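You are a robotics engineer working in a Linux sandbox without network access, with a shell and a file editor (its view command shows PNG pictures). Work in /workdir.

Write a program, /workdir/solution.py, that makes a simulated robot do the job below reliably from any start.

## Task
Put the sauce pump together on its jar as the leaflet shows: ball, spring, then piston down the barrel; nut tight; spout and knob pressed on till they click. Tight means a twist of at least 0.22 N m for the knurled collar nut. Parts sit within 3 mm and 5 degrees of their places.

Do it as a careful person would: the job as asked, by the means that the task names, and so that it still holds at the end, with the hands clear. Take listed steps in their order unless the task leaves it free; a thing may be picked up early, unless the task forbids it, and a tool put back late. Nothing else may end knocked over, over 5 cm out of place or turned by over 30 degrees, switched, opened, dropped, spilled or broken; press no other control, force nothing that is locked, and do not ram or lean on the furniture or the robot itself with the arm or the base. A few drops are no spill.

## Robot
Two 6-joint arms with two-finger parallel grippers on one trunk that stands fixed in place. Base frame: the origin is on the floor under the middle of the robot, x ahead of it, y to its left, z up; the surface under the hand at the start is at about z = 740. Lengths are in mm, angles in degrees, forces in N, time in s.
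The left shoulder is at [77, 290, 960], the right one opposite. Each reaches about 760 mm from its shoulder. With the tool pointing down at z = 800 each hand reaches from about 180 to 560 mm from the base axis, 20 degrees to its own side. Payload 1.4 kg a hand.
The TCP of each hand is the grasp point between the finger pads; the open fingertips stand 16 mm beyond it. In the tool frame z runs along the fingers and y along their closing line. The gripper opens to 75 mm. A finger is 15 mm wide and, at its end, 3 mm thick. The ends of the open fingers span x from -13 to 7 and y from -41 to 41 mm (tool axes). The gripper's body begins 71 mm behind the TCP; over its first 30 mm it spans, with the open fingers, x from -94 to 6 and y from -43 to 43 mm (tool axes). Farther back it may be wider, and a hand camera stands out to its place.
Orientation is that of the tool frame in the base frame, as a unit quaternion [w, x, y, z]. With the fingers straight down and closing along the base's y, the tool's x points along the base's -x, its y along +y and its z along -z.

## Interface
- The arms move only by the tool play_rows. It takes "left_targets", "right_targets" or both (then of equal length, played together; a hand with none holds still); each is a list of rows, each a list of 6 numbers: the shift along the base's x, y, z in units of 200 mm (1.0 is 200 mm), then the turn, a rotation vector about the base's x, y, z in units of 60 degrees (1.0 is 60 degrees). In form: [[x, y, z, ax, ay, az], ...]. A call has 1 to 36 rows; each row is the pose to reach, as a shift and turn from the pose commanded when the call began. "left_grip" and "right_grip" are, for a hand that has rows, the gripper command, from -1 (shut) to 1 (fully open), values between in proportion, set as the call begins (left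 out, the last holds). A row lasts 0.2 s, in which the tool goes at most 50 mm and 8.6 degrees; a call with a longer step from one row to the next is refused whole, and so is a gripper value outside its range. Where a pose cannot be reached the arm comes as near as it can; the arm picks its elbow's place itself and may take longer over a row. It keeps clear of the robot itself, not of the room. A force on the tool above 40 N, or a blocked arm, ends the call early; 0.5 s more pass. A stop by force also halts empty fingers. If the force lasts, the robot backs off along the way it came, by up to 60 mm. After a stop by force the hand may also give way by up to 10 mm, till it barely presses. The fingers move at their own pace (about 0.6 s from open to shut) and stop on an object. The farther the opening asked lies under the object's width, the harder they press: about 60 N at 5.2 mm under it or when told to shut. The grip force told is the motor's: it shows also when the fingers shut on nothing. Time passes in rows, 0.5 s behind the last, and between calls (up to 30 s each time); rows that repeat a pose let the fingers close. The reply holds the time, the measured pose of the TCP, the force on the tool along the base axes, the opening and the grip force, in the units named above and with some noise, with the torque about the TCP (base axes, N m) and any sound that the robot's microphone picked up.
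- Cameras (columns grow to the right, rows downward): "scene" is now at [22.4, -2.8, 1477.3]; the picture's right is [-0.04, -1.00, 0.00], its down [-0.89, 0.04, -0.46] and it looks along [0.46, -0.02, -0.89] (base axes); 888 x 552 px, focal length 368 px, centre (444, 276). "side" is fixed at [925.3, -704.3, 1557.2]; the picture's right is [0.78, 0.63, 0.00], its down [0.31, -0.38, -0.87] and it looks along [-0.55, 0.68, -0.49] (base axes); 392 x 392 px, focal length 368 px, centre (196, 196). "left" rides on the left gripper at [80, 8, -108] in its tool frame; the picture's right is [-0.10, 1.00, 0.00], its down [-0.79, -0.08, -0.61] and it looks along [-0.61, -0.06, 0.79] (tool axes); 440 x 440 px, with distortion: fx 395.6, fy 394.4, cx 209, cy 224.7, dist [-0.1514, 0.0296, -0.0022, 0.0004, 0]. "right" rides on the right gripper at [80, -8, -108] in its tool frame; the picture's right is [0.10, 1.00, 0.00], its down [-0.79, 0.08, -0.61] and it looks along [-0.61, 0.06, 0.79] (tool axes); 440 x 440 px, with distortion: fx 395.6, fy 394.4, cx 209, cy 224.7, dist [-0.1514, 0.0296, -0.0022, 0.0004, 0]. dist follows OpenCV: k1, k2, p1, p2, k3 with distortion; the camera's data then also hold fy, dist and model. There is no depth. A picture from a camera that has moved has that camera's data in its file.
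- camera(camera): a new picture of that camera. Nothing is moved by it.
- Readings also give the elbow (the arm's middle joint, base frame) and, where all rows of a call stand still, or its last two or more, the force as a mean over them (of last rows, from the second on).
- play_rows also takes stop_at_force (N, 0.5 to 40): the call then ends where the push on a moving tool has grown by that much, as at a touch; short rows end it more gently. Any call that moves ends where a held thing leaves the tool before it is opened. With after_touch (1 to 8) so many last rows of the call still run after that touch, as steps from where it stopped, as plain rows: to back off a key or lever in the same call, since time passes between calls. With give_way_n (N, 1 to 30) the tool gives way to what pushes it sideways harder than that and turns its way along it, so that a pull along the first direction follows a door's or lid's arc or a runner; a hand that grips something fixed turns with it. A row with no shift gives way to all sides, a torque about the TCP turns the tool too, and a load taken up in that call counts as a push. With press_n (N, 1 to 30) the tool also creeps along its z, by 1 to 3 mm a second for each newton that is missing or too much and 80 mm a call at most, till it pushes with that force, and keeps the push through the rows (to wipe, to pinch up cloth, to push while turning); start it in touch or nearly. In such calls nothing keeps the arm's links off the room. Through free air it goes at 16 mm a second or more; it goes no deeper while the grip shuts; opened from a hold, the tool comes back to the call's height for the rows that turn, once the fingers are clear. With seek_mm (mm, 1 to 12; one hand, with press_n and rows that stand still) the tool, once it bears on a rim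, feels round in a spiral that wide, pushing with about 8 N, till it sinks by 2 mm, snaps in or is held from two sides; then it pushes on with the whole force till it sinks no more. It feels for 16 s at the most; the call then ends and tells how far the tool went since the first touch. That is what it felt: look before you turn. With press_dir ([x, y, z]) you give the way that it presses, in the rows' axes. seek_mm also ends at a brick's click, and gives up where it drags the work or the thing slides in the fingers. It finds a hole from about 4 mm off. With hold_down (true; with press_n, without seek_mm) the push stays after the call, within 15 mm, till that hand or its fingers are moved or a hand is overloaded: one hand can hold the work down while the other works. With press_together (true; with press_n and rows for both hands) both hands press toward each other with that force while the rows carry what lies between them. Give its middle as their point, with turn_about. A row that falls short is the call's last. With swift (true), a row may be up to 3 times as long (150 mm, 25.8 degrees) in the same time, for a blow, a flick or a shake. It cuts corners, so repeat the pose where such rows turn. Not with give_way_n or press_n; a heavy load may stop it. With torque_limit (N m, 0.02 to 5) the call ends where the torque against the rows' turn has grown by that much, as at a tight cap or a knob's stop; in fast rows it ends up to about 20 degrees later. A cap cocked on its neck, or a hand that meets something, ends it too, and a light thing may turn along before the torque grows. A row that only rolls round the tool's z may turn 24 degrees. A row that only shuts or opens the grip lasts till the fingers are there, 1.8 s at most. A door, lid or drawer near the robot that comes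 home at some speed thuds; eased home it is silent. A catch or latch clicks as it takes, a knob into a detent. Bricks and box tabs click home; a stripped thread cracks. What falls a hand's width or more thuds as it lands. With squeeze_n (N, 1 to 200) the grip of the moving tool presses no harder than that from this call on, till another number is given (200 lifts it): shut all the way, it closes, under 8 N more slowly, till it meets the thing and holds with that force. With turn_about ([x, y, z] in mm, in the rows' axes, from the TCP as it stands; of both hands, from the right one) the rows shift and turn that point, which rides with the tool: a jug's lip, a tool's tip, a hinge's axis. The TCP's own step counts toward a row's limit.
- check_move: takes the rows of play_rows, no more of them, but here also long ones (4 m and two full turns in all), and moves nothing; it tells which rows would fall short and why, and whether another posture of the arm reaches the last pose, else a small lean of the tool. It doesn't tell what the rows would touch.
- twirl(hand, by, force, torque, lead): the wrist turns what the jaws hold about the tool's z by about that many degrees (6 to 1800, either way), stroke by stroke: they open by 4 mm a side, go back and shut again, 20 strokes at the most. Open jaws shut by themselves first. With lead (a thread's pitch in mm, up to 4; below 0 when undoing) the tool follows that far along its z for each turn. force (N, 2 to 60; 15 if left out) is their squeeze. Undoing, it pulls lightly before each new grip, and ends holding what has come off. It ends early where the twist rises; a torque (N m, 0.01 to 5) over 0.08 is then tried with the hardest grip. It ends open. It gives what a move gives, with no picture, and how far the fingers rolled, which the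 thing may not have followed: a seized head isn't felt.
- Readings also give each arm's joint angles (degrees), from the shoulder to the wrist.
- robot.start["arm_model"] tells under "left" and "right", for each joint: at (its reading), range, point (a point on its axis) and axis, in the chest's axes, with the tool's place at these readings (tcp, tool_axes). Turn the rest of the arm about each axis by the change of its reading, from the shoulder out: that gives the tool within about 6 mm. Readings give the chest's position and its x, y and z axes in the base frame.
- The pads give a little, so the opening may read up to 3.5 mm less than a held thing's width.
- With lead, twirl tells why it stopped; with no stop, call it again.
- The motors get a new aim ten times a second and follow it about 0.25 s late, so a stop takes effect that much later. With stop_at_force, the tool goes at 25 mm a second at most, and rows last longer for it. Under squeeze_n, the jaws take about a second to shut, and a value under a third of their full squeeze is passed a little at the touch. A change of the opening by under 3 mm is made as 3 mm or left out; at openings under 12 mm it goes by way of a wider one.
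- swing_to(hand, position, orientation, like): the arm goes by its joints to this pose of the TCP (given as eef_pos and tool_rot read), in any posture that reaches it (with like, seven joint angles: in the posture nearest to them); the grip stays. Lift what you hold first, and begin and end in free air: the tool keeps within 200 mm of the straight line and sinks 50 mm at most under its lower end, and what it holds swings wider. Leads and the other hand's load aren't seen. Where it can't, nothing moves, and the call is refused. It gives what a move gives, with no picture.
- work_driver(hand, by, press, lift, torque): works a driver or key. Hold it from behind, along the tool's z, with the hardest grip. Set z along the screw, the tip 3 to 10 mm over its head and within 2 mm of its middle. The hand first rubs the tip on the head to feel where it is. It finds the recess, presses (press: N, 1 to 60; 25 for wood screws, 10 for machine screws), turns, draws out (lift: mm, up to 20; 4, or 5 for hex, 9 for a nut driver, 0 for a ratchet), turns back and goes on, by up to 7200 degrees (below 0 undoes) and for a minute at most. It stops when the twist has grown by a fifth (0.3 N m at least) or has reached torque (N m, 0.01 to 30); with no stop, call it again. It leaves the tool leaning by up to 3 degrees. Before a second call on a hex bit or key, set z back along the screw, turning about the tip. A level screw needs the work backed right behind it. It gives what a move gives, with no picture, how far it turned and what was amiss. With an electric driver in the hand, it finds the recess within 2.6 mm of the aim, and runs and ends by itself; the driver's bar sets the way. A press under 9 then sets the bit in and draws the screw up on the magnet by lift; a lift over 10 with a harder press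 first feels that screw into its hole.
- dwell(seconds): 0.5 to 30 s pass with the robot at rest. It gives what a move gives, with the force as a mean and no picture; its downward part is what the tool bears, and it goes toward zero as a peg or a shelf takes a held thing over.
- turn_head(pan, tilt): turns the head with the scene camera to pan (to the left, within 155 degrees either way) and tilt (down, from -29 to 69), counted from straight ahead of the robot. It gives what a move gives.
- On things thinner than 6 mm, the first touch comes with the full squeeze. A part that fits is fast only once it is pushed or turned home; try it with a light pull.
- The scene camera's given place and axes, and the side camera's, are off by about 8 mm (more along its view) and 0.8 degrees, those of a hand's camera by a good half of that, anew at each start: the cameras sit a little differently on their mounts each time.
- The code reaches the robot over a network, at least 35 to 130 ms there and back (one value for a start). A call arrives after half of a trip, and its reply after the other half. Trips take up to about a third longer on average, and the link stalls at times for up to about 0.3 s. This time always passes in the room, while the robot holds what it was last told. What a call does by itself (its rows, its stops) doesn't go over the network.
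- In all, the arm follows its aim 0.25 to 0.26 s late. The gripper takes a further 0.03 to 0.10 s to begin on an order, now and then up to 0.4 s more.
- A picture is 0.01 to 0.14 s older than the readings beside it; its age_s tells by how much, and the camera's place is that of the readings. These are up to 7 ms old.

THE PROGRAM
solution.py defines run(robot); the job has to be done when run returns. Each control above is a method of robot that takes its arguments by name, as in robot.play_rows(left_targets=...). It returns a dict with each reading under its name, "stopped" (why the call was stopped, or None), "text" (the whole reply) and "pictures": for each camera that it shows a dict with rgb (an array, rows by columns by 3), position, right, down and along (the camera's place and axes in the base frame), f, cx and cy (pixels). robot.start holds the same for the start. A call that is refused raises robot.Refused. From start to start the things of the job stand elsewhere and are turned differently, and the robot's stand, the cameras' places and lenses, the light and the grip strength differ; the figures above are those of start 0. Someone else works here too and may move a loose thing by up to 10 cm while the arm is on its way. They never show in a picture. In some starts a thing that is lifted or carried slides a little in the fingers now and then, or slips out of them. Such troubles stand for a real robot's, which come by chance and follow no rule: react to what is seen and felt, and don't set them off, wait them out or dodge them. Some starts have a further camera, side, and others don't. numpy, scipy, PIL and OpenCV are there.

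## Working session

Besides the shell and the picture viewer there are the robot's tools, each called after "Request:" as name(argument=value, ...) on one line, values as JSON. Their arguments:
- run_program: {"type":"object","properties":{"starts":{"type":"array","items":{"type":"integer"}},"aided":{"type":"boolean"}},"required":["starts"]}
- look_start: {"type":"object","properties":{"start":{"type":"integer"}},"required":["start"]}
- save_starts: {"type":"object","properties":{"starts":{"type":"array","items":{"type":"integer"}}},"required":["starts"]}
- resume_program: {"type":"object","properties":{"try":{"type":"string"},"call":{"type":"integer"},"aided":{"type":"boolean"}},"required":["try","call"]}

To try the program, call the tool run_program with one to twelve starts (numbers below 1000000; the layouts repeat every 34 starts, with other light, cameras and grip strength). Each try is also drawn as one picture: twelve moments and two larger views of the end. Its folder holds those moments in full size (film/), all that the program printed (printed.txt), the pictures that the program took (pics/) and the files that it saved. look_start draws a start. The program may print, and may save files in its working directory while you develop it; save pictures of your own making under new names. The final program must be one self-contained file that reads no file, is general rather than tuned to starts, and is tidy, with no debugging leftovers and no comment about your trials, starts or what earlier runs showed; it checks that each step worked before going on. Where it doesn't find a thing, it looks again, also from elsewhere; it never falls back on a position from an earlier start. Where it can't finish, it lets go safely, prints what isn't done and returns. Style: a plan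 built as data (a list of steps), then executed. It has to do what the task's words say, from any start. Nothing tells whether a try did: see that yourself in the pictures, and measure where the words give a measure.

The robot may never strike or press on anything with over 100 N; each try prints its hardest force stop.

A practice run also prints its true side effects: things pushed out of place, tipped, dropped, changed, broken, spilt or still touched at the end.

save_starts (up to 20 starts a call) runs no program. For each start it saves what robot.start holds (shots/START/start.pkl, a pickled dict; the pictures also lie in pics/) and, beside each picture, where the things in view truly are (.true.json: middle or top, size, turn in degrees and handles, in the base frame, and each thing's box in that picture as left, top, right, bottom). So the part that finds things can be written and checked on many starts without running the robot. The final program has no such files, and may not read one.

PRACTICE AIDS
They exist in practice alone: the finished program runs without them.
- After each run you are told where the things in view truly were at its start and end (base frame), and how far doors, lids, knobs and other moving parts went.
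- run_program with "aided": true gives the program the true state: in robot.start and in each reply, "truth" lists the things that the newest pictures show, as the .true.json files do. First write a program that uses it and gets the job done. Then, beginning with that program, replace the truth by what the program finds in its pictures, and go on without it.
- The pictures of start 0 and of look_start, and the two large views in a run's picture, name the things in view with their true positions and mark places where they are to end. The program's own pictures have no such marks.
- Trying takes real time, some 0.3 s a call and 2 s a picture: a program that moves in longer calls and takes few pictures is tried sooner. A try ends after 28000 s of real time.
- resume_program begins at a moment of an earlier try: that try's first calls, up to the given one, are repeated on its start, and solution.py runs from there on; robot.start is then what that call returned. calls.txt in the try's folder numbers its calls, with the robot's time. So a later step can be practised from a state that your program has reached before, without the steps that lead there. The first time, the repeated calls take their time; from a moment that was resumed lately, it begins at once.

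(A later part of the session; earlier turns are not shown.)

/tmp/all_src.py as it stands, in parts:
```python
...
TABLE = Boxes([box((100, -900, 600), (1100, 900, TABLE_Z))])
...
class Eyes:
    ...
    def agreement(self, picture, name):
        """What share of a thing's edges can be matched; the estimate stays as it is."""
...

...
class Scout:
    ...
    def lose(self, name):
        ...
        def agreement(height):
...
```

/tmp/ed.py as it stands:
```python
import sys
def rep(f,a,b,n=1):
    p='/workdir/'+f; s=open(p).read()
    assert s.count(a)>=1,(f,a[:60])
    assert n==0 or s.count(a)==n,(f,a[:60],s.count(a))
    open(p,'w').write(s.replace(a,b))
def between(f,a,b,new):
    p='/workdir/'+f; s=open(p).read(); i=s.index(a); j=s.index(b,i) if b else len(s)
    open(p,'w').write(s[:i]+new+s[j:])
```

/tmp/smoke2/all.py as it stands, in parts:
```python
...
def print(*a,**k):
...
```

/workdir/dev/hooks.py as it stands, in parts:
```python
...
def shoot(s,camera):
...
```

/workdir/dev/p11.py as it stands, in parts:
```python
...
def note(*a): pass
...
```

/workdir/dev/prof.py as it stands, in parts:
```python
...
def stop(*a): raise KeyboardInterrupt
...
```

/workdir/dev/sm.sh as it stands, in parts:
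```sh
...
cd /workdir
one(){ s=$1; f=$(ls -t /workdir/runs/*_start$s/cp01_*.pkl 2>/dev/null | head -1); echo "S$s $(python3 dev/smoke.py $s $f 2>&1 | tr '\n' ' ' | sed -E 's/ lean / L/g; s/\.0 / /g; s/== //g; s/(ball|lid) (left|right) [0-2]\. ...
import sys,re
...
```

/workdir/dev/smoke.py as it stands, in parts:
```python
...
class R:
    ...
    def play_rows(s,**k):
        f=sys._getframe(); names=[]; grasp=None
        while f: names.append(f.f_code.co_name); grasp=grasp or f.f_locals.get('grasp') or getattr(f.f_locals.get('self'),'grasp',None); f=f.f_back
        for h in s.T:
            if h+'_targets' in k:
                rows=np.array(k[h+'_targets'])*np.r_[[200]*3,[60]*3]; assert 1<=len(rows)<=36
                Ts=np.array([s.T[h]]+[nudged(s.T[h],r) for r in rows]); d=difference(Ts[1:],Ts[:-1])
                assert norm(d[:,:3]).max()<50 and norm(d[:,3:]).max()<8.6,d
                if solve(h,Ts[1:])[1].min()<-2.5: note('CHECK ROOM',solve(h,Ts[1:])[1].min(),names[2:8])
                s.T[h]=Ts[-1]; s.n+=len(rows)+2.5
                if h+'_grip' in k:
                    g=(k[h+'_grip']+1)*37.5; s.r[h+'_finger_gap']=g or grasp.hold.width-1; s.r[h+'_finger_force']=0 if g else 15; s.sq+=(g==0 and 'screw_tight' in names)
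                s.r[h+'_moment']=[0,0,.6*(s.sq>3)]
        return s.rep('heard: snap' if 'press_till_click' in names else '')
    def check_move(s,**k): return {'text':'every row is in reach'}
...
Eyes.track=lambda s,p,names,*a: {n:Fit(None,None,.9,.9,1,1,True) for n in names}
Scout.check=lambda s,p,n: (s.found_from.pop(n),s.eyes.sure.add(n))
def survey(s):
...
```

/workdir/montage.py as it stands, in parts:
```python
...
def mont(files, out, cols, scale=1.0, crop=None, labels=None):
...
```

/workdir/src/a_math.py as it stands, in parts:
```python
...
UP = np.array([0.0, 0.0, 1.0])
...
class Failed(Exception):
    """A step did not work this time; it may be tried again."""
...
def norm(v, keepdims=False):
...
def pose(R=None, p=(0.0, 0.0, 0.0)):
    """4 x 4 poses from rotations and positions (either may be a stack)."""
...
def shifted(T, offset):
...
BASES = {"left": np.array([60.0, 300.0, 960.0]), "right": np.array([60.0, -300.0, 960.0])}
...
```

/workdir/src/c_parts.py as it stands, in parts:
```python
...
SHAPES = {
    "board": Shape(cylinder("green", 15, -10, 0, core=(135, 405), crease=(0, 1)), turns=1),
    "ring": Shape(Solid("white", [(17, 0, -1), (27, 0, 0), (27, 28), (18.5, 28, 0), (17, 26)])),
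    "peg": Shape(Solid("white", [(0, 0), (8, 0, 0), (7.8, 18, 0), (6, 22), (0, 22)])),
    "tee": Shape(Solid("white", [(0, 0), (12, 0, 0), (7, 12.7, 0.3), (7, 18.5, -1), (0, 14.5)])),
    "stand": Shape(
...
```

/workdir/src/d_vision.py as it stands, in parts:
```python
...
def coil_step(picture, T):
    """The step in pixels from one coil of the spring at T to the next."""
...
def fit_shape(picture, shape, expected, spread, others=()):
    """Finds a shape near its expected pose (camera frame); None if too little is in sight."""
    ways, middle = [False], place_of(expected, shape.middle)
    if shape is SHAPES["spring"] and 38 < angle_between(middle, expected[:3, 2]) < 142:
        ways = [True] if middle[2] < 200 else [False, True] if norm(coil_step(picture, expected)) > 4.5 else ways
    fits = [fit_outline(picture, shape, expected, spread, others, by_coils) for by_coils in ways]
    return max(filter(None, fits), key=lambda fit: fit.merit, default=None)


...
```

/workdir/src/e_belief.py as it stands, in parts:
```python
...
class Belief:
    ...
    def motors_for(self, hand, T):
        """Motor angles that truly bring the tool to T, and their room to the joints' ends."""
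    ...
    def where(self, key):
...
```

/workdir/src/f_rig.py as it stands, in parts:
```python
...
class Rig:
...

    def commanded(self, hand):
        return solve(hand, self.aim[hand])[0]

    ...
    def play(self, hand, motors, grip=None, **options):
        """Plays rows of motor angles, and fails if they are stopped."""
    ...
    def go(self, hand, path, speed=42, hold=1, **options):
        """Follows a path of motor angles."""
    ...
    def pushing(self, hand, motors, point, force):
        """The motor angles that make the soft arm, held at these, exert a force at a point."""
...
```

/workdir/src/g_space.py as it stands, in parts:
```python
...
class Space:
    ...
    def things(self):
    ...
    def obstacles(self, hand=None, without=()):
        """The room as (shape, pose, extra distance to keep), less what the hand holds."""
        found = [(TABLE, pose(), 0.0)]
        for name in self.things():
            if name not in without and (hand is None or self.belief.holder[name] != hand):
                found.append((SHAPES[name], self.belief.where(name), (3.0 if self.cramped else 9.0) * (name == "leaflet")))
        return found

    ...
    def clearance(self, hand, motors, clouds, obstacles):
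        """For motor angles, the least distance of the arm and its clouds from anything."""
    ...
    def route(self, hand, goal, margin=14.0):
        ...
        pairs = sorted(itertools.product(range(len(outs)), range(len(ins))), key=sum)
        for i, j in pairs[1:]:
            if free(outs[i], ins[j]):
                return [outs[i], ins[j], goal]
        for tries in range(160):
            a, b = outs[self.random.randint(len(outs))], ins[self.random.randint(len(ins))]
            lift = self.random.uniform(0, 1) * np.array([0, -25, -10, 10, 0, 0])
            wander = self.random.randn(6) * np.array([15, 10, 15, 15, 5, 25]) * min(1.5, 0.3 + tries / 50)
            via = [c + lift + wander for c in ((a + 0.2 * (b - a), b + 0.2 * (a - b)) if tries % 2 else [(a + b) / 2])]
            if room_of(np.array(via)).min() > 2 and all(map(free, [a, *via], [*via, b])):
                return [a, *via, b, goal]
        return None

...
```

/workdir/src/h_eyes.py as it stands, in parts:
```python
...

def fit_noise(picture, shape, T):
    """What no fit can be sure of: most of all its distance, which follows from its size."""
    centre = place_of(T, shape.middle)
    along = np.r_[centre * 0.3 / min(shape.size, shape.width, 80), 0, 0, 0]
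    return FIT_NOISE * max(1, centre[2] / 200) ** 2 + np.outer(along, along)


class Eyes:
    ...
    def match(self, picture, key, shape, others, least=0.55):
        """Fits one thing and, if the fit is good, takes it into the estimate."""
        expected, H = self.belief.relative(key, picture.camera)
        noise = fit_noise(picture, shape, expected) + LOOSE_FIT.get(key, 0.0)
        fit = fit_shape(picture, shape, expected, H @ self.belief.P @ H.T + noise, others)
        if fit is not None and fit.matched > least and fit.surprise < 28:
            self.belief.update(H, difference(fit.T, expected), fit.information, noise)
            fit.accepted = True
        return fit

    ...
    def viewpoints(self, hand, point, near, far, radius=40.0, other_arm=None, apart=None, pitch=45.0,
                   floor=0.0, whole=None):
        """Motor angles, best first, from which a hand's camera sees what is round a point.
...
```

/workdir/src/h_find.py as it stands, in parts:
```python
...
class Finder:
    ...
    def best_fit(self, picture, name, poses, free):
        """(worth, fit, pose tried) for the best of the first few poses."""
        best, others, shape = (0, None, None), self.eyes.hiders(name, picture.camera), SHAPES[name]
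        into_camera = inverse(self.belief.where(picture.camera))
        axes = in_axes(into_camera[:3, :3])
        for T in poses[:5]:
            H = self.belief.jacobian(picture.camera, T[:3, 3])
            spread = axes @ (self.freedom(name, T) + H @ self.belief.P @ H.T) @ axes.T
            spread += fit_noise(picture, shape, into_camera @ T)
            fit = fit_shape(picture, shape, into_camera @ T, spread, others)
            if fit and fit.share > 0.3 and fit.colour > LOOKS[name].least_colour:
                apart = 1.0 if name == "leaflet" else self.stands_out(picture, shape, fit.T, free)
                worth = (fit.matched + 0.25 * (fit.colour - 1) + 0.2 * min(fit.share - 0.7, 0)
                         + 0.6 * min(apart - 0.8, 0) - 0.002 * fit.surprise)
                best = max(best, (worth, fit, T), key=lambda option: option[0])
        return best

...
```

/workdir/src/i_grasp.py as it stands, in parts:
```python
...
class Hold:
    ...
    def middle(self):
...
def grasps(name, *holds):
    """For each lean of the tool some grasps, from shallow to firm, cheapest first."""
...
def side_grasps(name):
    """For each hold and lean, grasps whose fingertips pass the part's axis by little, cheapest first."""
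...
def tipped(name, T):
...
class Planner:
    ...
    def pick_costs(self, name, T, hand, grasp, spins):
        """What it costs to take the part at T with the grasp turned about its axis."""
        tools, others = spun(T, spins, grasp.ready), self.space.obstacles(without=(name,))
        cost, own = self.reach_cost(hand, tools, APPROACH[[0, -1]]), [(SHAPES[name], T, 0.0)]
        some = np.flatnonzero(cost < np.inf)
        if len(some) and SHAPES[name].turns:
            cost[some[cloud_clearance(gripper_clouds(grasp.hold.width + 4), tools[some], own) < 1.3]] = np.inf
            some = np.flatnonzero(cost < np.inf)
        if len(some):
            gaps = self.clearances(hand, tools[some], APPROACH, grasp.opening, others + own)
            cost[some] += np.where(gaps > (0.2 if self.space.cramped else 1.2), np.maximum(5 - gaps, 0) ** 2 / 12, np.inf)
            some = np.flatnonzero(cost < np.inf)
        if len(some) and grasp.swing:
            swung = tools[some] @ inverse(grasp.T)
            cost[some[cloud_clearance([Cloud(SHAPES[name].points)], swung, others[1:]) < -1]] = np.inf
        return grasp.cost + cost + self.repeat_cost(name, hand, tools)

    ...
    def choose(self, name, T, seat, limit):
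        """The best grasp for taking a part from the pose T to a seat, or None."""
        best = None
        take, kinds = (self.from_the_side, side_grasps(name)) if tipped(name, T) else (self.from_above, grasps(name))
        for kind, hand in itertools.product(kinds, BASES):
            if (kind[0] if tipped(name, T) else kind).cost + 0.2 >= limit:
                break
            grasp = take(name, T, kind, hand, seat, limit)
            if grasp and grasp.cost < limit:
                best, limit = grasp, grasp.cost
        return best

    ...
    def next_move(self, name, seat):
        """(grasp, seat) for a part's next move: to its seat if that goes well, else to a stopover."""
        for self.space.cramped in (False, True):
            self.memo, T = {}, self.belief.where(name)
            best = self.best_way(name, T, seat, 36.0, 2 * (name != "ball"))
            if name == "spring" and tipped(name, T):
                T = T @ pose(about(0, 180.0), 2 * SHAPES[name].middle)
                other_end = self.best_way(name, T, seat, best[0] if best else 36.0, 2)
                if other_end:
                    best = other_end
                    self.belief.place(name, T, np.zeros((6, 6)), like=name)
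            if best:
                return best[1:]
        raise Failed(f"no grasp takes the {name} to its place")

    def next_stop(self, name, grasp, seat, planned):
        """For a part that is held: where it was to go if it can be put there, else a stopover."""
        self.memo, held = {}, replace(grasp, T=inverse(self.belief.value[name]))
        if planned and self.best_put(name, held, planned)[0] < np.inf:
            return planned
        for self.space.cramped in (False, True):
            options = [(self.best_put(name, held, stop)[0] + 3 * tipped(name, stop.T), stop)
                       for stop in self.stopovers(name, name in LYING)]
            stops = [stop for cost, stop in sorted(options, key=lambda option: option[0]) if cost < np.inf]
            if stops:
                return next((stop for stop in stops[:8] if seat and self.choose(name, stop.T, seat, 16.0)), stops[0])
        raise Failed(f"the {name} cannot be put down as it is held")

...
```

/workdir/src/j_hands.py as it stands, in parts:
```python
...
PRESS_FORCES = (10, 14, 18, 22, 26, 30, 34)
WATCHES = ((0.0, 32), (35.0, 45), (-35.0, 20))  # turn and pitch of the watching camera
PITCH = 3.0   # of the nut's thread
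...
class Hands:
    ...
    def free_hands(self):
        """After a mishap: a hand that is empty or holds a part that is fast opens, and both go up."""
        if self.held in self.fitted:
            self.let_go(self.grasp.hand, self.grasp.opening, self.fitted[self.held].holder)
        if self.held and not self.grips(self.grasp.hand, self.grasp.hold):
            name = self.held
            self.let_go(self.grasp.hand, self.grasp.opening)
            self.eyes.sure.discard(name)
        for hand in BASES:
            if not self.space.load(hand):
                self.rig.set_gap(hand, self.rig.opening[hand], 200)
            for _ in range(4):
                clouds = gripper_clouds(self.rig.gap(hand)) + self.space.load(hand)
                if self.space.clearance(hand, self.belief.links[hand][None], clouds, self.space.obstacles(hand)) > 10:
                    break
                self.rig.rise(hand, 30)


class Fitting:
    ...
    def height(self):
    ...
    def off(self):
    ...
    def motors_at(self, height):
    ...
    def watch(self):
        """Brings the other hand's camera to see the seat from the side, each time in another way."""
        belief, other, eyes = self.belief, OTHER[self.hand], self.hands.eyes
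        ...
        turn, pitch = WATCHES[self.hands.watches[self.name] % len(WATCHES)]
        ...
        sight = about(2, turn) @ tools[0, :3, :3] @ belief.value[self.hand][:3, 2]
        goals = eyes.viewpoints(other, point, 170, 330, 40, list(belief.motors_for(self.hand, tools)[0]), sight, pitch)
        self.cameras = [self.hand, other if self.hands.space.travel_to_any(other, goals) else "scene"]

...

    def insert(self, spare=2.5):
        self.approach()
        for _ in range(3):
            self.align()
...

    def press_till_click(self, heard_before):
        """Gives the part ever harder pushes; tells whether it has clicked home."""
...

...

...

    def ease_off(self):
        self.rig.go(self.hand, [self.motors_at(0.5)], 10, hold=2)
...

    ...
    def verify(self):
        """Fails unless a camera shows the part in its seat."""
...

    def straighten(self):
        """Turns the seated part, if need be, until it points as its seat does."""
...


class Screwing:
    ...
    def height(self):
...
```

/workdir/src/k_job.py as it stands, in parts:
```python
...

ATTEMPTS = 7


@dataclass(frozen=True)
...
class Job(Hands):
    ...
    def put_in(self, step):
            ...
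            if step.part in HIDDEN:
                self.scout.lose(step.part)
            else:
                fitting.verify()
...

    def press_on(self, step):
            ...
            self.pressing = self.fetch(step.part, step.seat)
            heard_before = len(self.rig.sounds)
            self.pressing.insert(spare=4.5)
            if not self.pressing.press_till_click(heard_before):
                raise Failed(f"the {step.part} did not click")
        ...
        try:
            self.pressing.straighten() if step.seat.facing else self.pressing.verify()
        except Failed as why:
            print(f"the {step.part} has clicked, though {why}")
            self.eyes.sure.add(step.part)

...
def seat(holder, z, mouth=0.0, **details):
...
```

```bash
cd /workdir && cat > /tmp/e7.py <<'E'
exec(open('dev/ed.py').read())
rep('src/h_eyes.py','def fit_noise(picture, shape, T):','def fit_noise(shape, T):')
rep('src/h_eyes.py','fit_noise(picture, shape, expected)','fit_noise(shape, expected)')
rep('src/h_find.py','fit_noise(picture, shape, into_camera @ T)','fit_noise(shape, into_camera @ T)')
rep('src/d_vision.py','''        ways = [True] if middle[2] < 200 else [False, True] if norm(coil_step(picture, expected)) > 4.5 else ways
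''','''        if middle[2] < 200:
            ways = [True]
        elif norm(coil_step(picture, expected)) > 4.5:
            ways = [False, True]
''')
rep('src/g_space.py','''        found = [(TABLE, pose(), 0.0)]
        for name in self.things():
            if name not in without and (hand is None or self.belief.holder[name] != hand):
                found.append((SHAPES[name], self.belief.where(name), (3.0 if self.cramped else 9.0) * (name == "leaflet")))
''','''        found, extra = [(TABLE, pose(), 0.0)], {"leaflet": 3.0 if self.cramped else 9.0}
        for name in self.things():
            if name not in without and (hand is None or self.belief.holder[name] != hand):
                found.append((SHAPES[name], self.belief.where(name), extra.get(name, 0.0)))
''')
rep('src/g_space.py','''            via = [c + lift + wander for c in ((a + 0.2 * (b - a), b + 0.2 * (a - b)) if tries % 2 else [(a + b) / 2])]
''','''            via = [a + share * (b - a) + lift + wander for share in ((0.2, 0.8) if tries % 2 else (0.5,))]
''')
rep('src/i_grasp.py','''            cost[some] += np.where(gaps > (0.2 if self.space.cramped else 1.2), np.maximum(5 - gaps, 0) ** 2 / 12, np.inf)
''','''            least = 0.2 if self.space.cramped else 1.2
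            cost[some] += np.where(gaps > least, np.maximum(5 - gaps, 0) ** 2 / 12, np.inf)
''')
rep('src/i_grasp.py','''        best = None
        take, kinds = (self.from_the_side, side_grasps(name)) if tipped(name, T) else (self.from_above, grasps(name))
        for kind, hand in itertools.product(kinds, BASES):
            if (kind[0] if tipped(name, T) else kind).cost + 0.2 >= limit:
''','''        best, lying = None, tipped(name, T)
        take, kinds = (self.from_the_side, side_grasps(name)) if lying else (self.from_above, grasps(name))
        for kind, hand in itertools.product(kinds, BASES):
            if (kind[0] if lying else kind).cost + 0.2 >= limit:
''')
rep('src/i_grasp.py','''        for self.space.cramped in (False, True):
            self.memo, T = {}, self.belief.where(name)
''','''        for cramped in (False, True):
            self.space.cramped, self.memo, T = cramped, {}, self.belief.where(name)
''')
rep('src/i_grasp.py','''        for self.space.cramped in (False, True):
            options =''','''        for cramped in (False, True):
            self.space.cramped = cramped
            options =''')
rep('src/i_grasp.py','''                return next((stop for stop in stops[:8] if seat and self.choose(name, stop.T, seat, 16.0)), stops[0])
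''','''                useful = (stop for stop in stops[:8] if seat and self.choose(name, stop.T, seat, 16.0))
                return next(useful, stops[0])
''')
rep('src/j_hands.py','''                if self.space.clearance(hand, self.belief.links[hand][None], clouds, self.space.obstacles(hand)) > 10:
''','''                motors = self.belief.links[hand][None]
                if self.space.clearance(hand, motors, clouds, self.space.obstacles(hand)) > 10:
''')
rep('src/j_hands.py','''        goals = eyes.viewpoints(other, point, 170, 330, 40, list(belief.motors_for(self.hand, tools)[0]), sight, pitch)
''','''        postures = list(belief.motors_for(self.hand, tools)[0])
        goals = eyes.viewpoints(other, point, 170, 330, 40, postures, sight, pitch)
''')
rep('src/k_job.py','''            self.pressing.straighten() if step.seat.facing else self.pressing.verify()
''','''            if step.seat.facing:
                self.pressing.straighten()
            else:
                self.pressing.verify()
''')
rep('src/k_job.py','''ATTEMPTS = 7
''','''ATTEMPTS = 7
MISHAPS = (Failed, ValueError, LookupError)  # the latter two when a picture leaves nothing to work with
''')
rep('src/k_job.py','''            except Failed as why:
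                print(f"while stopping''','''            except MISHAPS as why:
                print(f"while stopping''')
rep('src/k_job.py','''        except Failed as why:
            print(f"{step.text}: {why}")
''','''        except MISHAPS as why:
            note("TRACE", "" if isinstance(why, Failed) else traceback.format_exc()[-900:])
            print(f"{step.text}: {why}")
''')
E
python3 /tmp/e7.py; cat src/b_shapes.py
```

```text
# ---------------------------------------------------------------- shapes

class Solid:
    """A profile of (r, z) corners swept round the z axis, or round a core rectangle.

    The profile runs anticlockwise. A third number at a corner tells how well it
    shows as a crease (1 if left out); below 0 it is not matched at all.
    """
    GRID = 0.25
    PAD = 3.0

    def __init__(self, colour, profile, core=(0.0, 0.0), at=None):
        self.colour = colour
        self.corners = np.array([c[:2] for c in profile], float)
        self.crease = np.array([c[2] if len(c) > 2 else 1.0 for c in profile])
        self.core = np.array(core, float)
        self.at = pose() if at is None else at
        self.back = inverse(self.at)
        self.sides = np.roll(self.corners, -1, 0) - self.corners
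        self.normals = unit(self.sides[:, ::-1] * [1, -1])
        self.low = np.array([0.0, self.corners[:, 1].min() - self.PAD])
        self.high = self.corners.max(0) + self.PAD
        self.reach = norm(self.core) + self.corners[:, 0].max()
        self.middle = place_of(self.at, [0, 0, (self.low[1] + self.high[1]) / 2])
        self.radius = np.hypot(self.reach, np.ptp(self.corners[:, 1]) / 2)
        self.field = self._distance_field()

    def _distance_field(self):
        cells = np.meshgrid(*[np.arange(a, b + self.GRID, self.GRID)
                              for a, b in zip(self.low, self.high)], indexing="ij")
        cells = np.stack(cells, -1) + [1e-3, 1e-3]
        distance, inside = np.full(cells.shape[:2], 1e3), np.zeros(cells.shape[:2], bool)
        for corner, side in zip(self.corners, self.sides):
            d = cells - corner
            if corner[0] > 0 or side[0] != 0:
                t = np.clip(d @ side / (side @ side), 0, 1)
                distance = np.minimum(distance, norm(d - t[..., None] * side))
            if side[1] != 0:
                t = d[..., 1] / side[1]
                inside ^= (t >= 0) & (t < 1) & (d[..., 0] < t * side[0])
        return np.where(inside, -distance, distance).astype(np.float32)

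    def distance(self, points):
        """Signed distance of points given in the part's frame."""
        p = points @ self.back[:3, :3].T + self.back[:3, 3]
        r = np.hypot(np.maximum(np.abs(p[..., 0]) - self.core[0], 0),
                     np.maximum(np.abs(p[..., 1]) - self.core[1], 0))
        near_r, near_z = np.minimum(r, self.high[0]), np.clip(p[..., 2], self.low[1], self.high[1])
        d = self.field[(near_r / self.GRID + 0.5).astype(int),
                       ((near_z - self.low[1]) / self.GRID + 0.5).astype(int)]
        beyond = np.hypot(r - near_r, p[..., 2] - near_z)
        return np.where(beyond > 0, beyond + np.maximum(d - 1.2, 0), d)

    def ring(self, r, z, spacing):
        """Points round the sweep at (r, z), with their outward directions."""
        n = 4 * max(2, int(np.pi * r / 2 / spacing + 0.5))
        turn = (np.arange(n) + 0.5) * 2 * np.pi / n
        out = np.stack([np.cos(turn), np.sin(turn)], -1)
        feet = np.sign(out) * self.core
        for axis in (0, 1):
            n = int(2 * self.core[axis] / spacing)
            for side in (-1, 1) if n else ():
                direction = np.tile(np.eye(2)[1 - axis] * side, (n, 1))
                along = np.outer((np.arange(n) + 0.5) * 2 / n - 1, np.eye(2)[axis])
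                out = np.vstack([out, direction])
                feet = np.vstack([feet, (direction + along) * self.core])
        return np.c_[feet + r * out, np.full(len(out), z)], np.c_[out, np.zeros(len(out))]

    def skin(self, spacing):
        """Points on the surface with their normals, in the part's frame."""
        points, normals = [], []
        for corner, side, normal in zip(self.corners, self.sides, self.normals):
            if corner[0] == 0 and side[0] == 0:
                continue
            n = max(1, int(norm(side) / spacing + 0.5))
            for r, z in corner + np.outer((np.arange(n) + 0.5) / n, side):
                p, out = self.ring(r, z, spacing)
                keep = slice(None, None, int(np.clip(spacing / norm(side), 1, 4)))
                points.append(p[keep])
                normals.append((out * normal[0] + UP * normal[1])[keep])
            if normal[0] == 0 and min(corner[0], corner[0] + side[0]) == 0 and self.core.all():
                grid = [np.linspace(-a, a, int(2 * a / spacing) + 1) for a in self.core]
                p = np.array(list(itertools.product(*grid, [corner[1]])))
                points.append(p)
                normals.append(np.tile(UP * normal[1], (len(p), 1)))
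        return carry(self.at, np.vstack(points)), np.vstack(normals) @ self.at[:3, :3].T

    def outline(self, eye, spacing):
        """Edges facing the eye: rows of point, tangent, outward, weight, is-contour."""
        eye = place_of(self.back, eye)
        rows = []
        for i, (r, z) in enumerate(self.corners):
            if r == 0 or self.crease[i] < 0:
                continue
            p, out = self.ring(r, z, spacing)
            faces = [out * n[0] + UP * n[1] for n in (self.normals[i - 1], self.normals[i])]
            facing = [np.sum(face * (eye - p), -1) > 0 for face in faces]
            contour = facing[0] ^ facing[1]
            weight = np.where(contour, 1.0, self.crease[i] * (facing[0] & facing[1]))
            rows.append(np.c_[p, np.cross(UP, out), faces[0] + faces[1], weight, contour])
        feet = self.core * [[1, 1], [1, -1], [-1, 1], [-1, -1]] if self.core.any() else [self.core]
        for i, (corner, side, normal) in enumerate(zip(self.corners, self.sides, self.normals)):
            if abs(normal[0]) < 0.05 or (corner[0] == 0 and side[0] == 0):
                continue
            if max(self.crease[i], self.crease[(i + 1) % len(self.crease)]) < 0:
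                continue
            n = max(1, int(norm(side) / spacing + 0.5))
            rz = corner + np.outer((np.arange(n) + 0.5) / n, side)
            for foot, sign in itertools.product(feet, (-1, 1)):
                to_eye = eye[:2] - foot
                cosine = (corner[0] - normal[1] / normal[0] * (eye[2] - corner[1])) / norm(to_eye)
                if abs(cosine) >= 1:
                    continue
                turn = np.arctan2(to_eye[1], to_eye[0]) + sign * np.arccos(cosine)
                out = np.array([np.cos(turn), np.sin(turn), 0])
                if (out[:2] * foot < 0).any():
                    continue
                row = np.r_[unit(out * side[0] + UP * side[1]), out * normal[0] + UP * normal[1],
                            min(1.0, norm(side) / spacing), 1.0]
                rows.append(np.c_[foot + rz[:, :1] * out[:2], rz[:, 1], np.tile(row, (n, 1))])
        rows = np.vstack(rows) if rows else np.zeros((0, 11))
        rows = rows[rows[:, 9] > 0]
        R = self.at[:3, :3].T
        return np.c_[carry(self.at, rows[:, :3]), rows[:, 3:6] @ R, rows[:, 6:9] @ R, rows[:, 9:]]

    def hides(self, points, eye, slack):
        """Which points (in the part's frame) this solid hides from the eye."""
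        ray = unit(eye - points)
        closest = np.sum((self.middle - points) * ray, -1)
        miss = norm(points + closest[:, None] * ray - self.middle)
        half = np.sqrt(np.maximum((self.radius + 3) ** 2 - miss ** 2, 0))
        start, end = np.maximum(closest - half, 0.8), np.minimum(closest + half, norm(eye - points))
        hidden, some = np.zeros(len(points), bool), np.flatnonzero(end > start)
        if len(some):
            steps = np.linspace(0, 1, int(np.clip(self.radius, 14, 60))) ** 1.4
            t = start[some, None] + np.outer((end - start)[some], steps)
            samples = points[some, None] + t[..., None] * ray[some, None]
            hidden[some] = self.distance(samples).min(1) < slack
        return hidden


def cylinder(colour, radius, z0, z1, at=None, core=(0.0, 0.0), crease=(1, 1)):
    return Solid(colour, [(0, z0), (radius, z0, crease[0]), (radius, z1, crease[1]), (0, z1)],
                 core, at)


class MirrorBall(Solid):
    """Its clearest edge is the line at which it stops mirroring the board."""

    def __init__(self, radius):
        turns = np.linspace(0, np.pi, 17)
        super().__init__("mirror", [(round(radius * np.sin(t), 3), -radius * np.cos(t), 0) for t in turns],
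                         at=pose(p=[0, 0, radius]))
        self.size = radius

    def outline(self, eye, spacing):
        rim = super().outline(eye, spacing)
        rim[:, 9] *= 0.4
        to_eye = unit(eye - self.middle)
        horizon = unit(self.ring(1.0, -0.12, 0.17)[0])
        normals = unit(horizon + to_eye)
        along = unit(np.roll(normals, -1, 0) - np.roll(normals, 1, 0))
        weight = ramp(normals @ to_eye, 0.35, 0.55)
        line = np.c_[self.middle + self.size * normals, along, normals - UP, weight, 0 * weight]
        return np.vstack([rim, line[weight > 0]])


def tube(colour, radius, path):
    """Round pieces along a path; only their flanks and the last rim count as edges."""
    pieces, path = [], np.array(path, float)
    for a, b in zip(path, path[1:]):
        length, rim = norm(b - a), 0.3 if len(pieces) == len(path) - 2 else -1
        profile = [(0, 0), (radius, 0, -1), (radius, length / 2, 0), (radius, length, rim), (0, length)]
        pieces.append(Solid(colour, profile, at=pose(turn_onto(UP, unit(b - a)), a)))
    return pieces


class Shape:
    """A rigid thing made of solids. A part's origin is the middle of its underside."""

    def __init__(self, *solids, turns=0):
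        self.solids = solids
        self.turns = turns  # looks alike this often in a turn about z; 0 if round
        self.size = max(solid.radius for solid in solids)
        self.width = 2 * solids[0].reach
        self.spacing = float(np.clip(self.size / 7, 2.5, 14))
        skins = [solid.skin(min(self.spacing, max(solid.radius / 3, 2.5))) for solid in solids]
        self.points = np.vstack([s[0] for s in skins])
        self.normals = np.vstack([s[1] for s in skins])
        self.colours = np.concatenate([[solid.colour] * len(s[0]) for solid, s in zip(solids, skins)])
        self.middle = (self.points.min(0) + self.points.max(0)) / 2
        self.radius = norm(self.points - self.middle).max() + 2
        self.rims = [carry(s.at, np.vstack([s.ring(r, z, self.spacing)[0] for r, z in s.corners]))
                     for s in solids]

    def lowest(self, R):
        """The point that is lowest in the attitude R."""
        rims = np.vstack(self.rims)
        return rims[np.argmin(rims @ R[2])]

    def distance(self, points):
        return np.min([solid.distance(points) for solid in self.solids], 0)

    def hides(self, points, eye, slack=-0.35):
        return np.any([solid.hides(points, eye, slack) for solid in self.solids], 0)
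```

```bash
cd /workdir && for d in runs/026_* runs/030_* runs/032_*; do echo -n "$(basename $d): "; for s in 3 4 5; do echo -n "s$s=$(sed -n "/STEP $s /,/STEP $((s+1)) /p" $d/log.txt | grep -c thud) "; done; echo -n "; "; done; echo; sed -n '/STEP 3 /,/STEP 5 /p' runs/032_start192/log.txt | grep -v "pic \|load\|in hand" | cut -c1-200
```

```text
026_start107: s3=0 s4=0 s5=0 ; 026_start115: s3=1 s4=0 s5=0 ; 026_start118: s3=1 s4=0 s5=0 ; 026_start120: s3=1 s4=0 s5=0 ; 026_start124: s3=1 s4=0 s5=0 ; 026_start128: s3=1 s4=0 s5=0 ; 026_start132: s3=1 s4=0 s5=0 ; 026_start134: s3=1 s4=0 s5=0 ; 030_start136: s3=1 s4=0 s5=0 ; 030_start141: s3=1 s4=0 s5=0 ; 030_start142: s3=1 s4=0 s5=0 ; 030_start144: s3=1 s4=0 s5=0 ; 030_start145: s3=0 s4=0 s5=0 ; 030_start150: s3=1 s4=0 s5=0 ; 030_start158: s3=0 s4=0 s5=0 ; 030_start168: s3=1 s4=0 s5=0 ; 032_start175: s3=1 s4=0 s5=0 ; 032_start176: s3=1 s4=0 s5=0 ; 032_start179: s3=1 s4=0 s5=0 ; 032_start192: s3=1 s4=0 s5=0 ; 
[143] #### STEP 3 put the ball down the barrel t 275.2 real 411
[144] == ball left 1.32 lean 20.0 w 15 to barrel
[156] at grasp ball [ 0.2  0.1 -0.2 -0.  -0.  -0.1]
[157] gap 13.9 9.2
[167] miss [ 2.8  0.7 27.5 -0.   0.3  0. ]
[174] miss [ 0.7 -0.1  0.8  0.1  0.2  0. ]
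[175] entry [ -0.8  -0.6 106.3  -0.    0.  168. ] [-1.8  0.6 -1. ] drop 105.5
[176] REPLY play_rows None heard: thud
[177] #### STEP 4 put the spring down the barrel t 332.1 real 484
[178] == spring left 0.88 lean 28.0 w 23 to barrel
[188] at grasp spring [-0.3  0.1  0.1  0.2  0.1 -0.1]
[189] gap 22.4 14.9
[201] miss [-0.9  1.5 19.2 -0.3  0.2 -0.4]
[207] miss [ 0.4  0.6  1.2  0.2 -0.1 -0.5]
[208] entry [   1.3   -0.6   77.3   -1.1    0.2 -120.5] [-1.3  0.6 -1. ] drop 44.0
[209] down [   1.5   -0.1   64.9   -0.9   -0.  -120.1] [ 3.4 -1.8  0.1]
[210] down [   1.2   -0.    53.1   -0.7   -0.1 -120. ] [ 1.5 -1.4  1.1]
[211] down [   0.7   -0.    42.7   -0.4   -0.1 -120. ] [-1.1  0.7 -0.3]
[213] #### STEP 5 put the piston down the barrel t 395.4 real 578
```

```bash
cd /workdir && sed -n '/STEP 4 /,/STEP 6 /p' runs/032_start192/log.txt | grep "pic " | cut -c1-110; sed -n '/STEP 5 /,/STEP 6 /p' runs/032_start179/log.txt | grep "pic " | cut -c1-110
```

```text
[178] pic 48 scene jar 0.89/7 lid 0.90/1 board 0.94/0 nut 0.92/0 barrel 0.87/1 bush 0.89/1 spout 0.87/0 knob 0
[183] pic 49 left jar 0.84/1 board 0.79/1 ring 0.91/1 spout 0.80/1 piston 0.82/1 spring 0.77/6
[185] pic 50 left jar 0.86/2 ring 0.92/1 piston 0.85/0 spring 0.58/9
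[191] pic 51 left jar 0.85/3 board 0.77/13 ring 0.91/1 spout 0.74/5 piston 0.80/6
[191] pic 51 left spring 0.86/12
[200] pic 52 left board 0.84/0 barrel 0.78/2 piston 0.77/4
[200] pic 52 left spring 0.64/9
[201] pic 53 right jar 0.90/10 lid 0.78/3 board 0.89/1 barrel 0.79/2 piston 0.70/1 peg 0.84/2
[201] pic 53 right spring 0.77/7
[206] pic 54 left lid 0.83/9 board 0.83/0 barrel 0.82/1 piston 0.82/1
[206] pic 54 left spring 0.61/2
[207] pic 55 right jar 0.90/9 lid 0.78/3 board 0.89/0 barrel 0.82/2 piston 0.72/1 peg 0.85/1
[207] pic 55 right spring 0.72/8
[214] pic 56 scene jar 0.89/10 lid 0.88/3 board 0.93/0 nut 0.92/1 barrel 0.85/1 bush 0.89/1 spout 0.85/1 knob 
[219] pic 57 left piston 0.76/1
[221] pic 58 left piston 0.79/1
[225] pic 59 left piston 0.86/1
[233] pic 60 left board 0.82/0
[233] pic 60 left piston 0.88/0
[234] pic 61 right lid 0.79/2 board 0.84/0 barrel 0.84/3
[234] pic 61 right piston 0.88/7
[239] pic 62 left board 0.83/0 barrel 0.69/1
[239] pic 62 left piston 0.87/0
[240] pic 63 right lid 0.79/1 board 0.84/0 barrel 0.83/1
[240] pic 63 right piston 0.90/1
[246] pic 64 left board 0.82/0 barrel 0.69/1
[246] pic 64 left piston 0.89/0
[247] pic 65 right lid 0.79/1 board 0.84/0 barrel 0.86/1
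[247] pic 65 right piston 0.88/0
[253] pic 66 left board 0.82/0 barrel 0.65/1
[253] pic 66 left piston 0.89/0
[254] pic 67 right lid 0.79/1 board 0.85/0 barrel 0.85/1
[254] pic 67 right piston 0.89/1
[259] pic 68 left board 0.82/0 barrel 0.68/1
[259] pic 68 left piston 0.89/0
[260] pic 69 right lid 0.80/0 board 0.85/0 barrel 0.85/1
[260] pic 69 right piston 0.89/0
[266] pic 70 left board 0.82/0 barrel 0.78/0 piston 0.82/3
[267] pic 71 right lid 0.79/0 board 0.85/0 barrel 0.83/2 piston 0.83/0 peg 0.79/0
[257] pic 68 scene jar 0.87/2 lid 0.90/2 board 0.93/1 nut 0.91/1 bush 0.82/4 knob 0.84/0 leaflet 0.92/1
[264] pic 69 left piston 0.81/0
[266] pic 70 left board 0.73/0 piston 0.87/0
[270] pic 71 left board 0.80/1
[270] pic 71 left piston 0.89/2
[276] pic 72 left board 0.90/1 barrel 0.87/1 spout 0.86/4
[276] pic 72 left piston 0.89/1
[277] pic 73 right lid 0.75/2 board 0.93/1 barrel 0.80/3 tee 0.77/1 peg 0.89/1 leaflet 0.94/2
[277] pic 73 right piston 0.86/3
[283] pic 74 left lid 0.87/4 board 0.90/1 barrel 0.89/1 bush 0.87/2 spout 0.85/2
[283] pic 74 left piston 0.88/1
[284] pic 75 right lid 0.77/0 board 0.93/0 barrel 0.82/2 tee 0.78/0 peg 0.89/1 leaflet 0.93/2
[284] pic 75 right piston 0.85/1
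[290] pic 76 left lid 0.88/10 board 0.90/0 barrel 0.89/1 bush 0.86/1 spout 0.86/2
[290] pic 76 left piston 0.87/0
[291] pic 77 right lid 0.79/2 board 0.93/0 barrel 0.81/3 tee 0.77/0 peg 0.89/1 leaflet 0.93/2
[291] pic 77 right piston 0.85/0
[297] pic 78 left lid 0.88/4 board 0.90/0 barrel 0.89/1 bush 0.88/1 spout 0.86/2
[297] pic 78 left piston 0.87/0
[298] pic 79 right lid 0.77/0 board 0.93/0 barrel 0.81/2 tee 0.79/0 peg 0.88/0 leaflet 0.92/3
[298] pic 79 right piston 0.85/1
[304] pic 80 left lid 0.87/3 board 0.88/0 barrel 0.87/3 bush 0.87/1 spout 0.87/2 piston 0.83/1
[305] pic 81 right lid 0.79/1 board 0.93/0 barrel 0.86/2 piston 0.83/4 tee 0.77/0 peg 0.88/0 leaflet 0.93/2
```

```bash
cd /workdir && python3 -c "
from montage import mont
mont(['runs/032_start192/o055_right.jpg','runs/032_start192/o060_left.jpg','runs/032_start192/o061_right.jpg','runs/032_start179/o072_left.jpg','runs/032_start179/o073_right.jpg','runs/032_start179/o081_right.jpg'],'v/m.png',3,0.55)"
```

```text
(no output)
```

View /workdir/v/m.png

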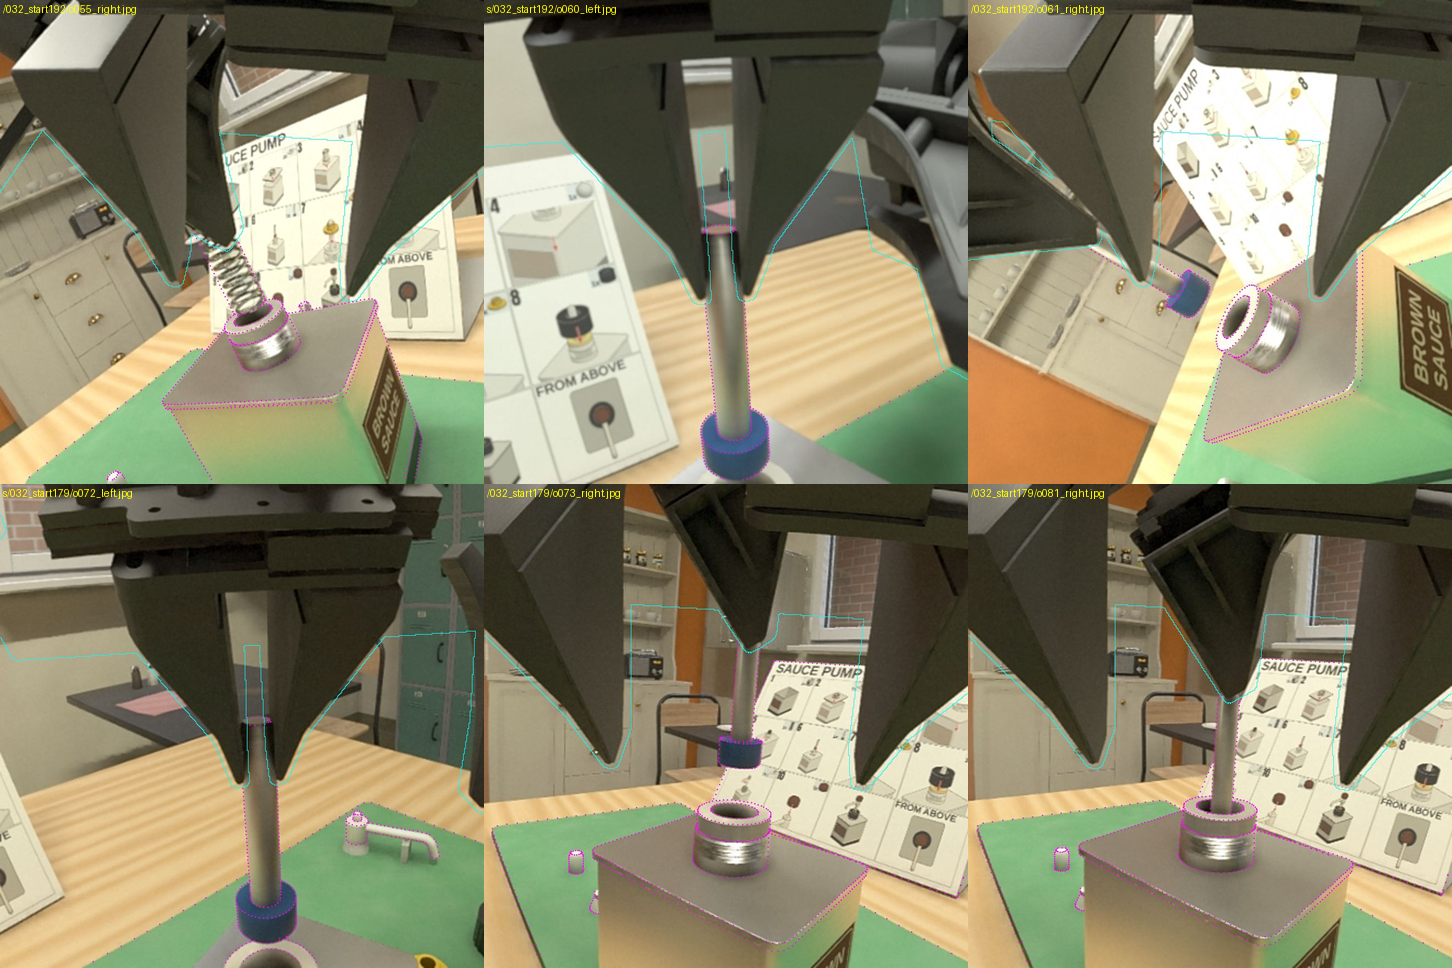

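```bash
cd /workdir && cat > /tmp/e8.py <<'E'
exec(open('dev/ed.py').read())
rep('src/f_rig.py','''    def commanded(self, hand):''','''    def heard(self, *words):
        """Whether one of these sounds was picked up since the list of sounds was last cleared."""
        return any(word in sound for sound in self.sounds for word in words)

    def commanded(self, hand):''')
between('src/j_hands.py','    def press_till_click(','    def ease_off(','''    def press_till_click(self):
        """Gives the part ever harder pushes; tells whether it has clicked home."""
        rig, hand = self.rig, self.hand
        rest, point = self.motors_at(self.height()), self.belief.where(self.name)[:3, 3] + 12 * UP
        rig.go(hand, [rig.pushing(hand, rest, point, -4 * UP)], 10)
        for peak in PRESS_FORCES:
            if rig.heard(*CLICKS):
                break
            rising = np.linspace(4.0, peak, int(peak / 4) + 1)
            try:
                rig.play(hand, [rig.pushing(hand, rest, point, -force * UP)
                                for force in [*rising, peak, *rising[::-1]]])
            except Failed:
                if not rig.heard(*CLICKS):
                    raise
            note("press", peak, self.off(), rig.force(hand))
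        return rig.heard(*CLICKS)

''')
rep('src/j_hands.py','''WATCHES =''','''CLICKS = ("snap", "click")
WATCHES =''')
rep('src/j_hands.py','''    def insert(self, spare=2.5):
''','''    def insert(self, spare=2.5):
        self.rig.sounds.clear()
''')
rep('src/j_hands.py','''    def straighten(self):''','''    def verify_fall(self):
        """Fails unless the ball was heard to land, or the spring has gone from where it was let go."""
        name, eyes = self.name, self.hands.eyes
        if name == "ball" and not self.rig.heard("thud"):
            eyes.sure.discard(name)
            raise Failed("the ball was not heard to land")
        if name == "spring":
            self.belief.value[name] = shifted(self.belief.value[name], self.drop * UP)
            note("left behind", [eyes.agreement(eyes.shoot(c), name) for c in self.cameras])
            if all(eyes.agreement(eyes.shoot(camera), name) > 0.7 for camera in self.cameras):
                raise Failed("the spring sticks out of the barrel")
        self.hands.scout.lose(name)

    def straighten(self):''')
rep('src/k_job.py','''                self.scout.lose(step.part)
''','''                fitting.verify_fall()
''')
rep('src/k_job.py','''            heard_before = len(self.rig.sounds)
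''','')
rep('src/k_job.py','press_till_click(heard_before)','press_till_click()')
rep('dev/smoke.py',"'heard: snap' if 'press_till_click' in names else ''","'heard: snap' if 'press_till_click' in names else 'heard: thud' if 'release' in names else ''")
rep('dev/smoke.py',"Scout.check=","Eyes.agreement=lambda s,p,n: .1 if n=='spring' else .9\nScout.check=")
E
python3 /tmp/e8.py; ./build.sh dev/hooks.py; python3 dev/smoke.py 2 2>&1 | tail -5;  python3 dev/smoke.py 5 $PWD/runs/032_start175/cp01_*.pkl 2>&1 | tail -5
```

```text
== lid left 0.4 lean 0.0 w 42.6 to jar;== barrel left 1.29 lean 10.0 w 42 to lid;== ball left 0.22 lean 0.0 w 15 to barrel;== spring left 0.2 lean 0.0 w 23 to barrel;== piston left 0.11 lean 10.0 w 12 to barrel;== bush left 1.49 lean 10.0 w 21 to barrel;== nut left 0.36 lean 20.0 w 55.8 to lid;== strokes left lean 35.0 156.0 height 9.0;== spout right 0.69 lean 28.0 w 25.7 to piston;== knob left 1.33 lean 10.0 w 35.8 to spout;END t 420.3 real 18;
The pump is together.
== lid left 0.7 lean 10.0 w 42.6 to jar;== barrel left 2.04 lean 28.0 w 42 to lid;== ball left 1.31 lean 20.0 w 15 to barrel;== spring left 0.36 lean 20.0 w 23 to barrel;== piston left 1.57 lean 88.0 w 12 to barrel;== bush left 5.36 lean 45.0 w 41 to barrel;== nut right 1.65 lean 15.0 w 55.8 to lid;== strokes left lean 35.0 150.0 height 9.0;== spout right 1.69 lean 15.0 w 25.7 to piston;== knob right 1.88 lean 20.0 w 35.8 to spout;END t 442.8 real 36;
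The pump is together.
```

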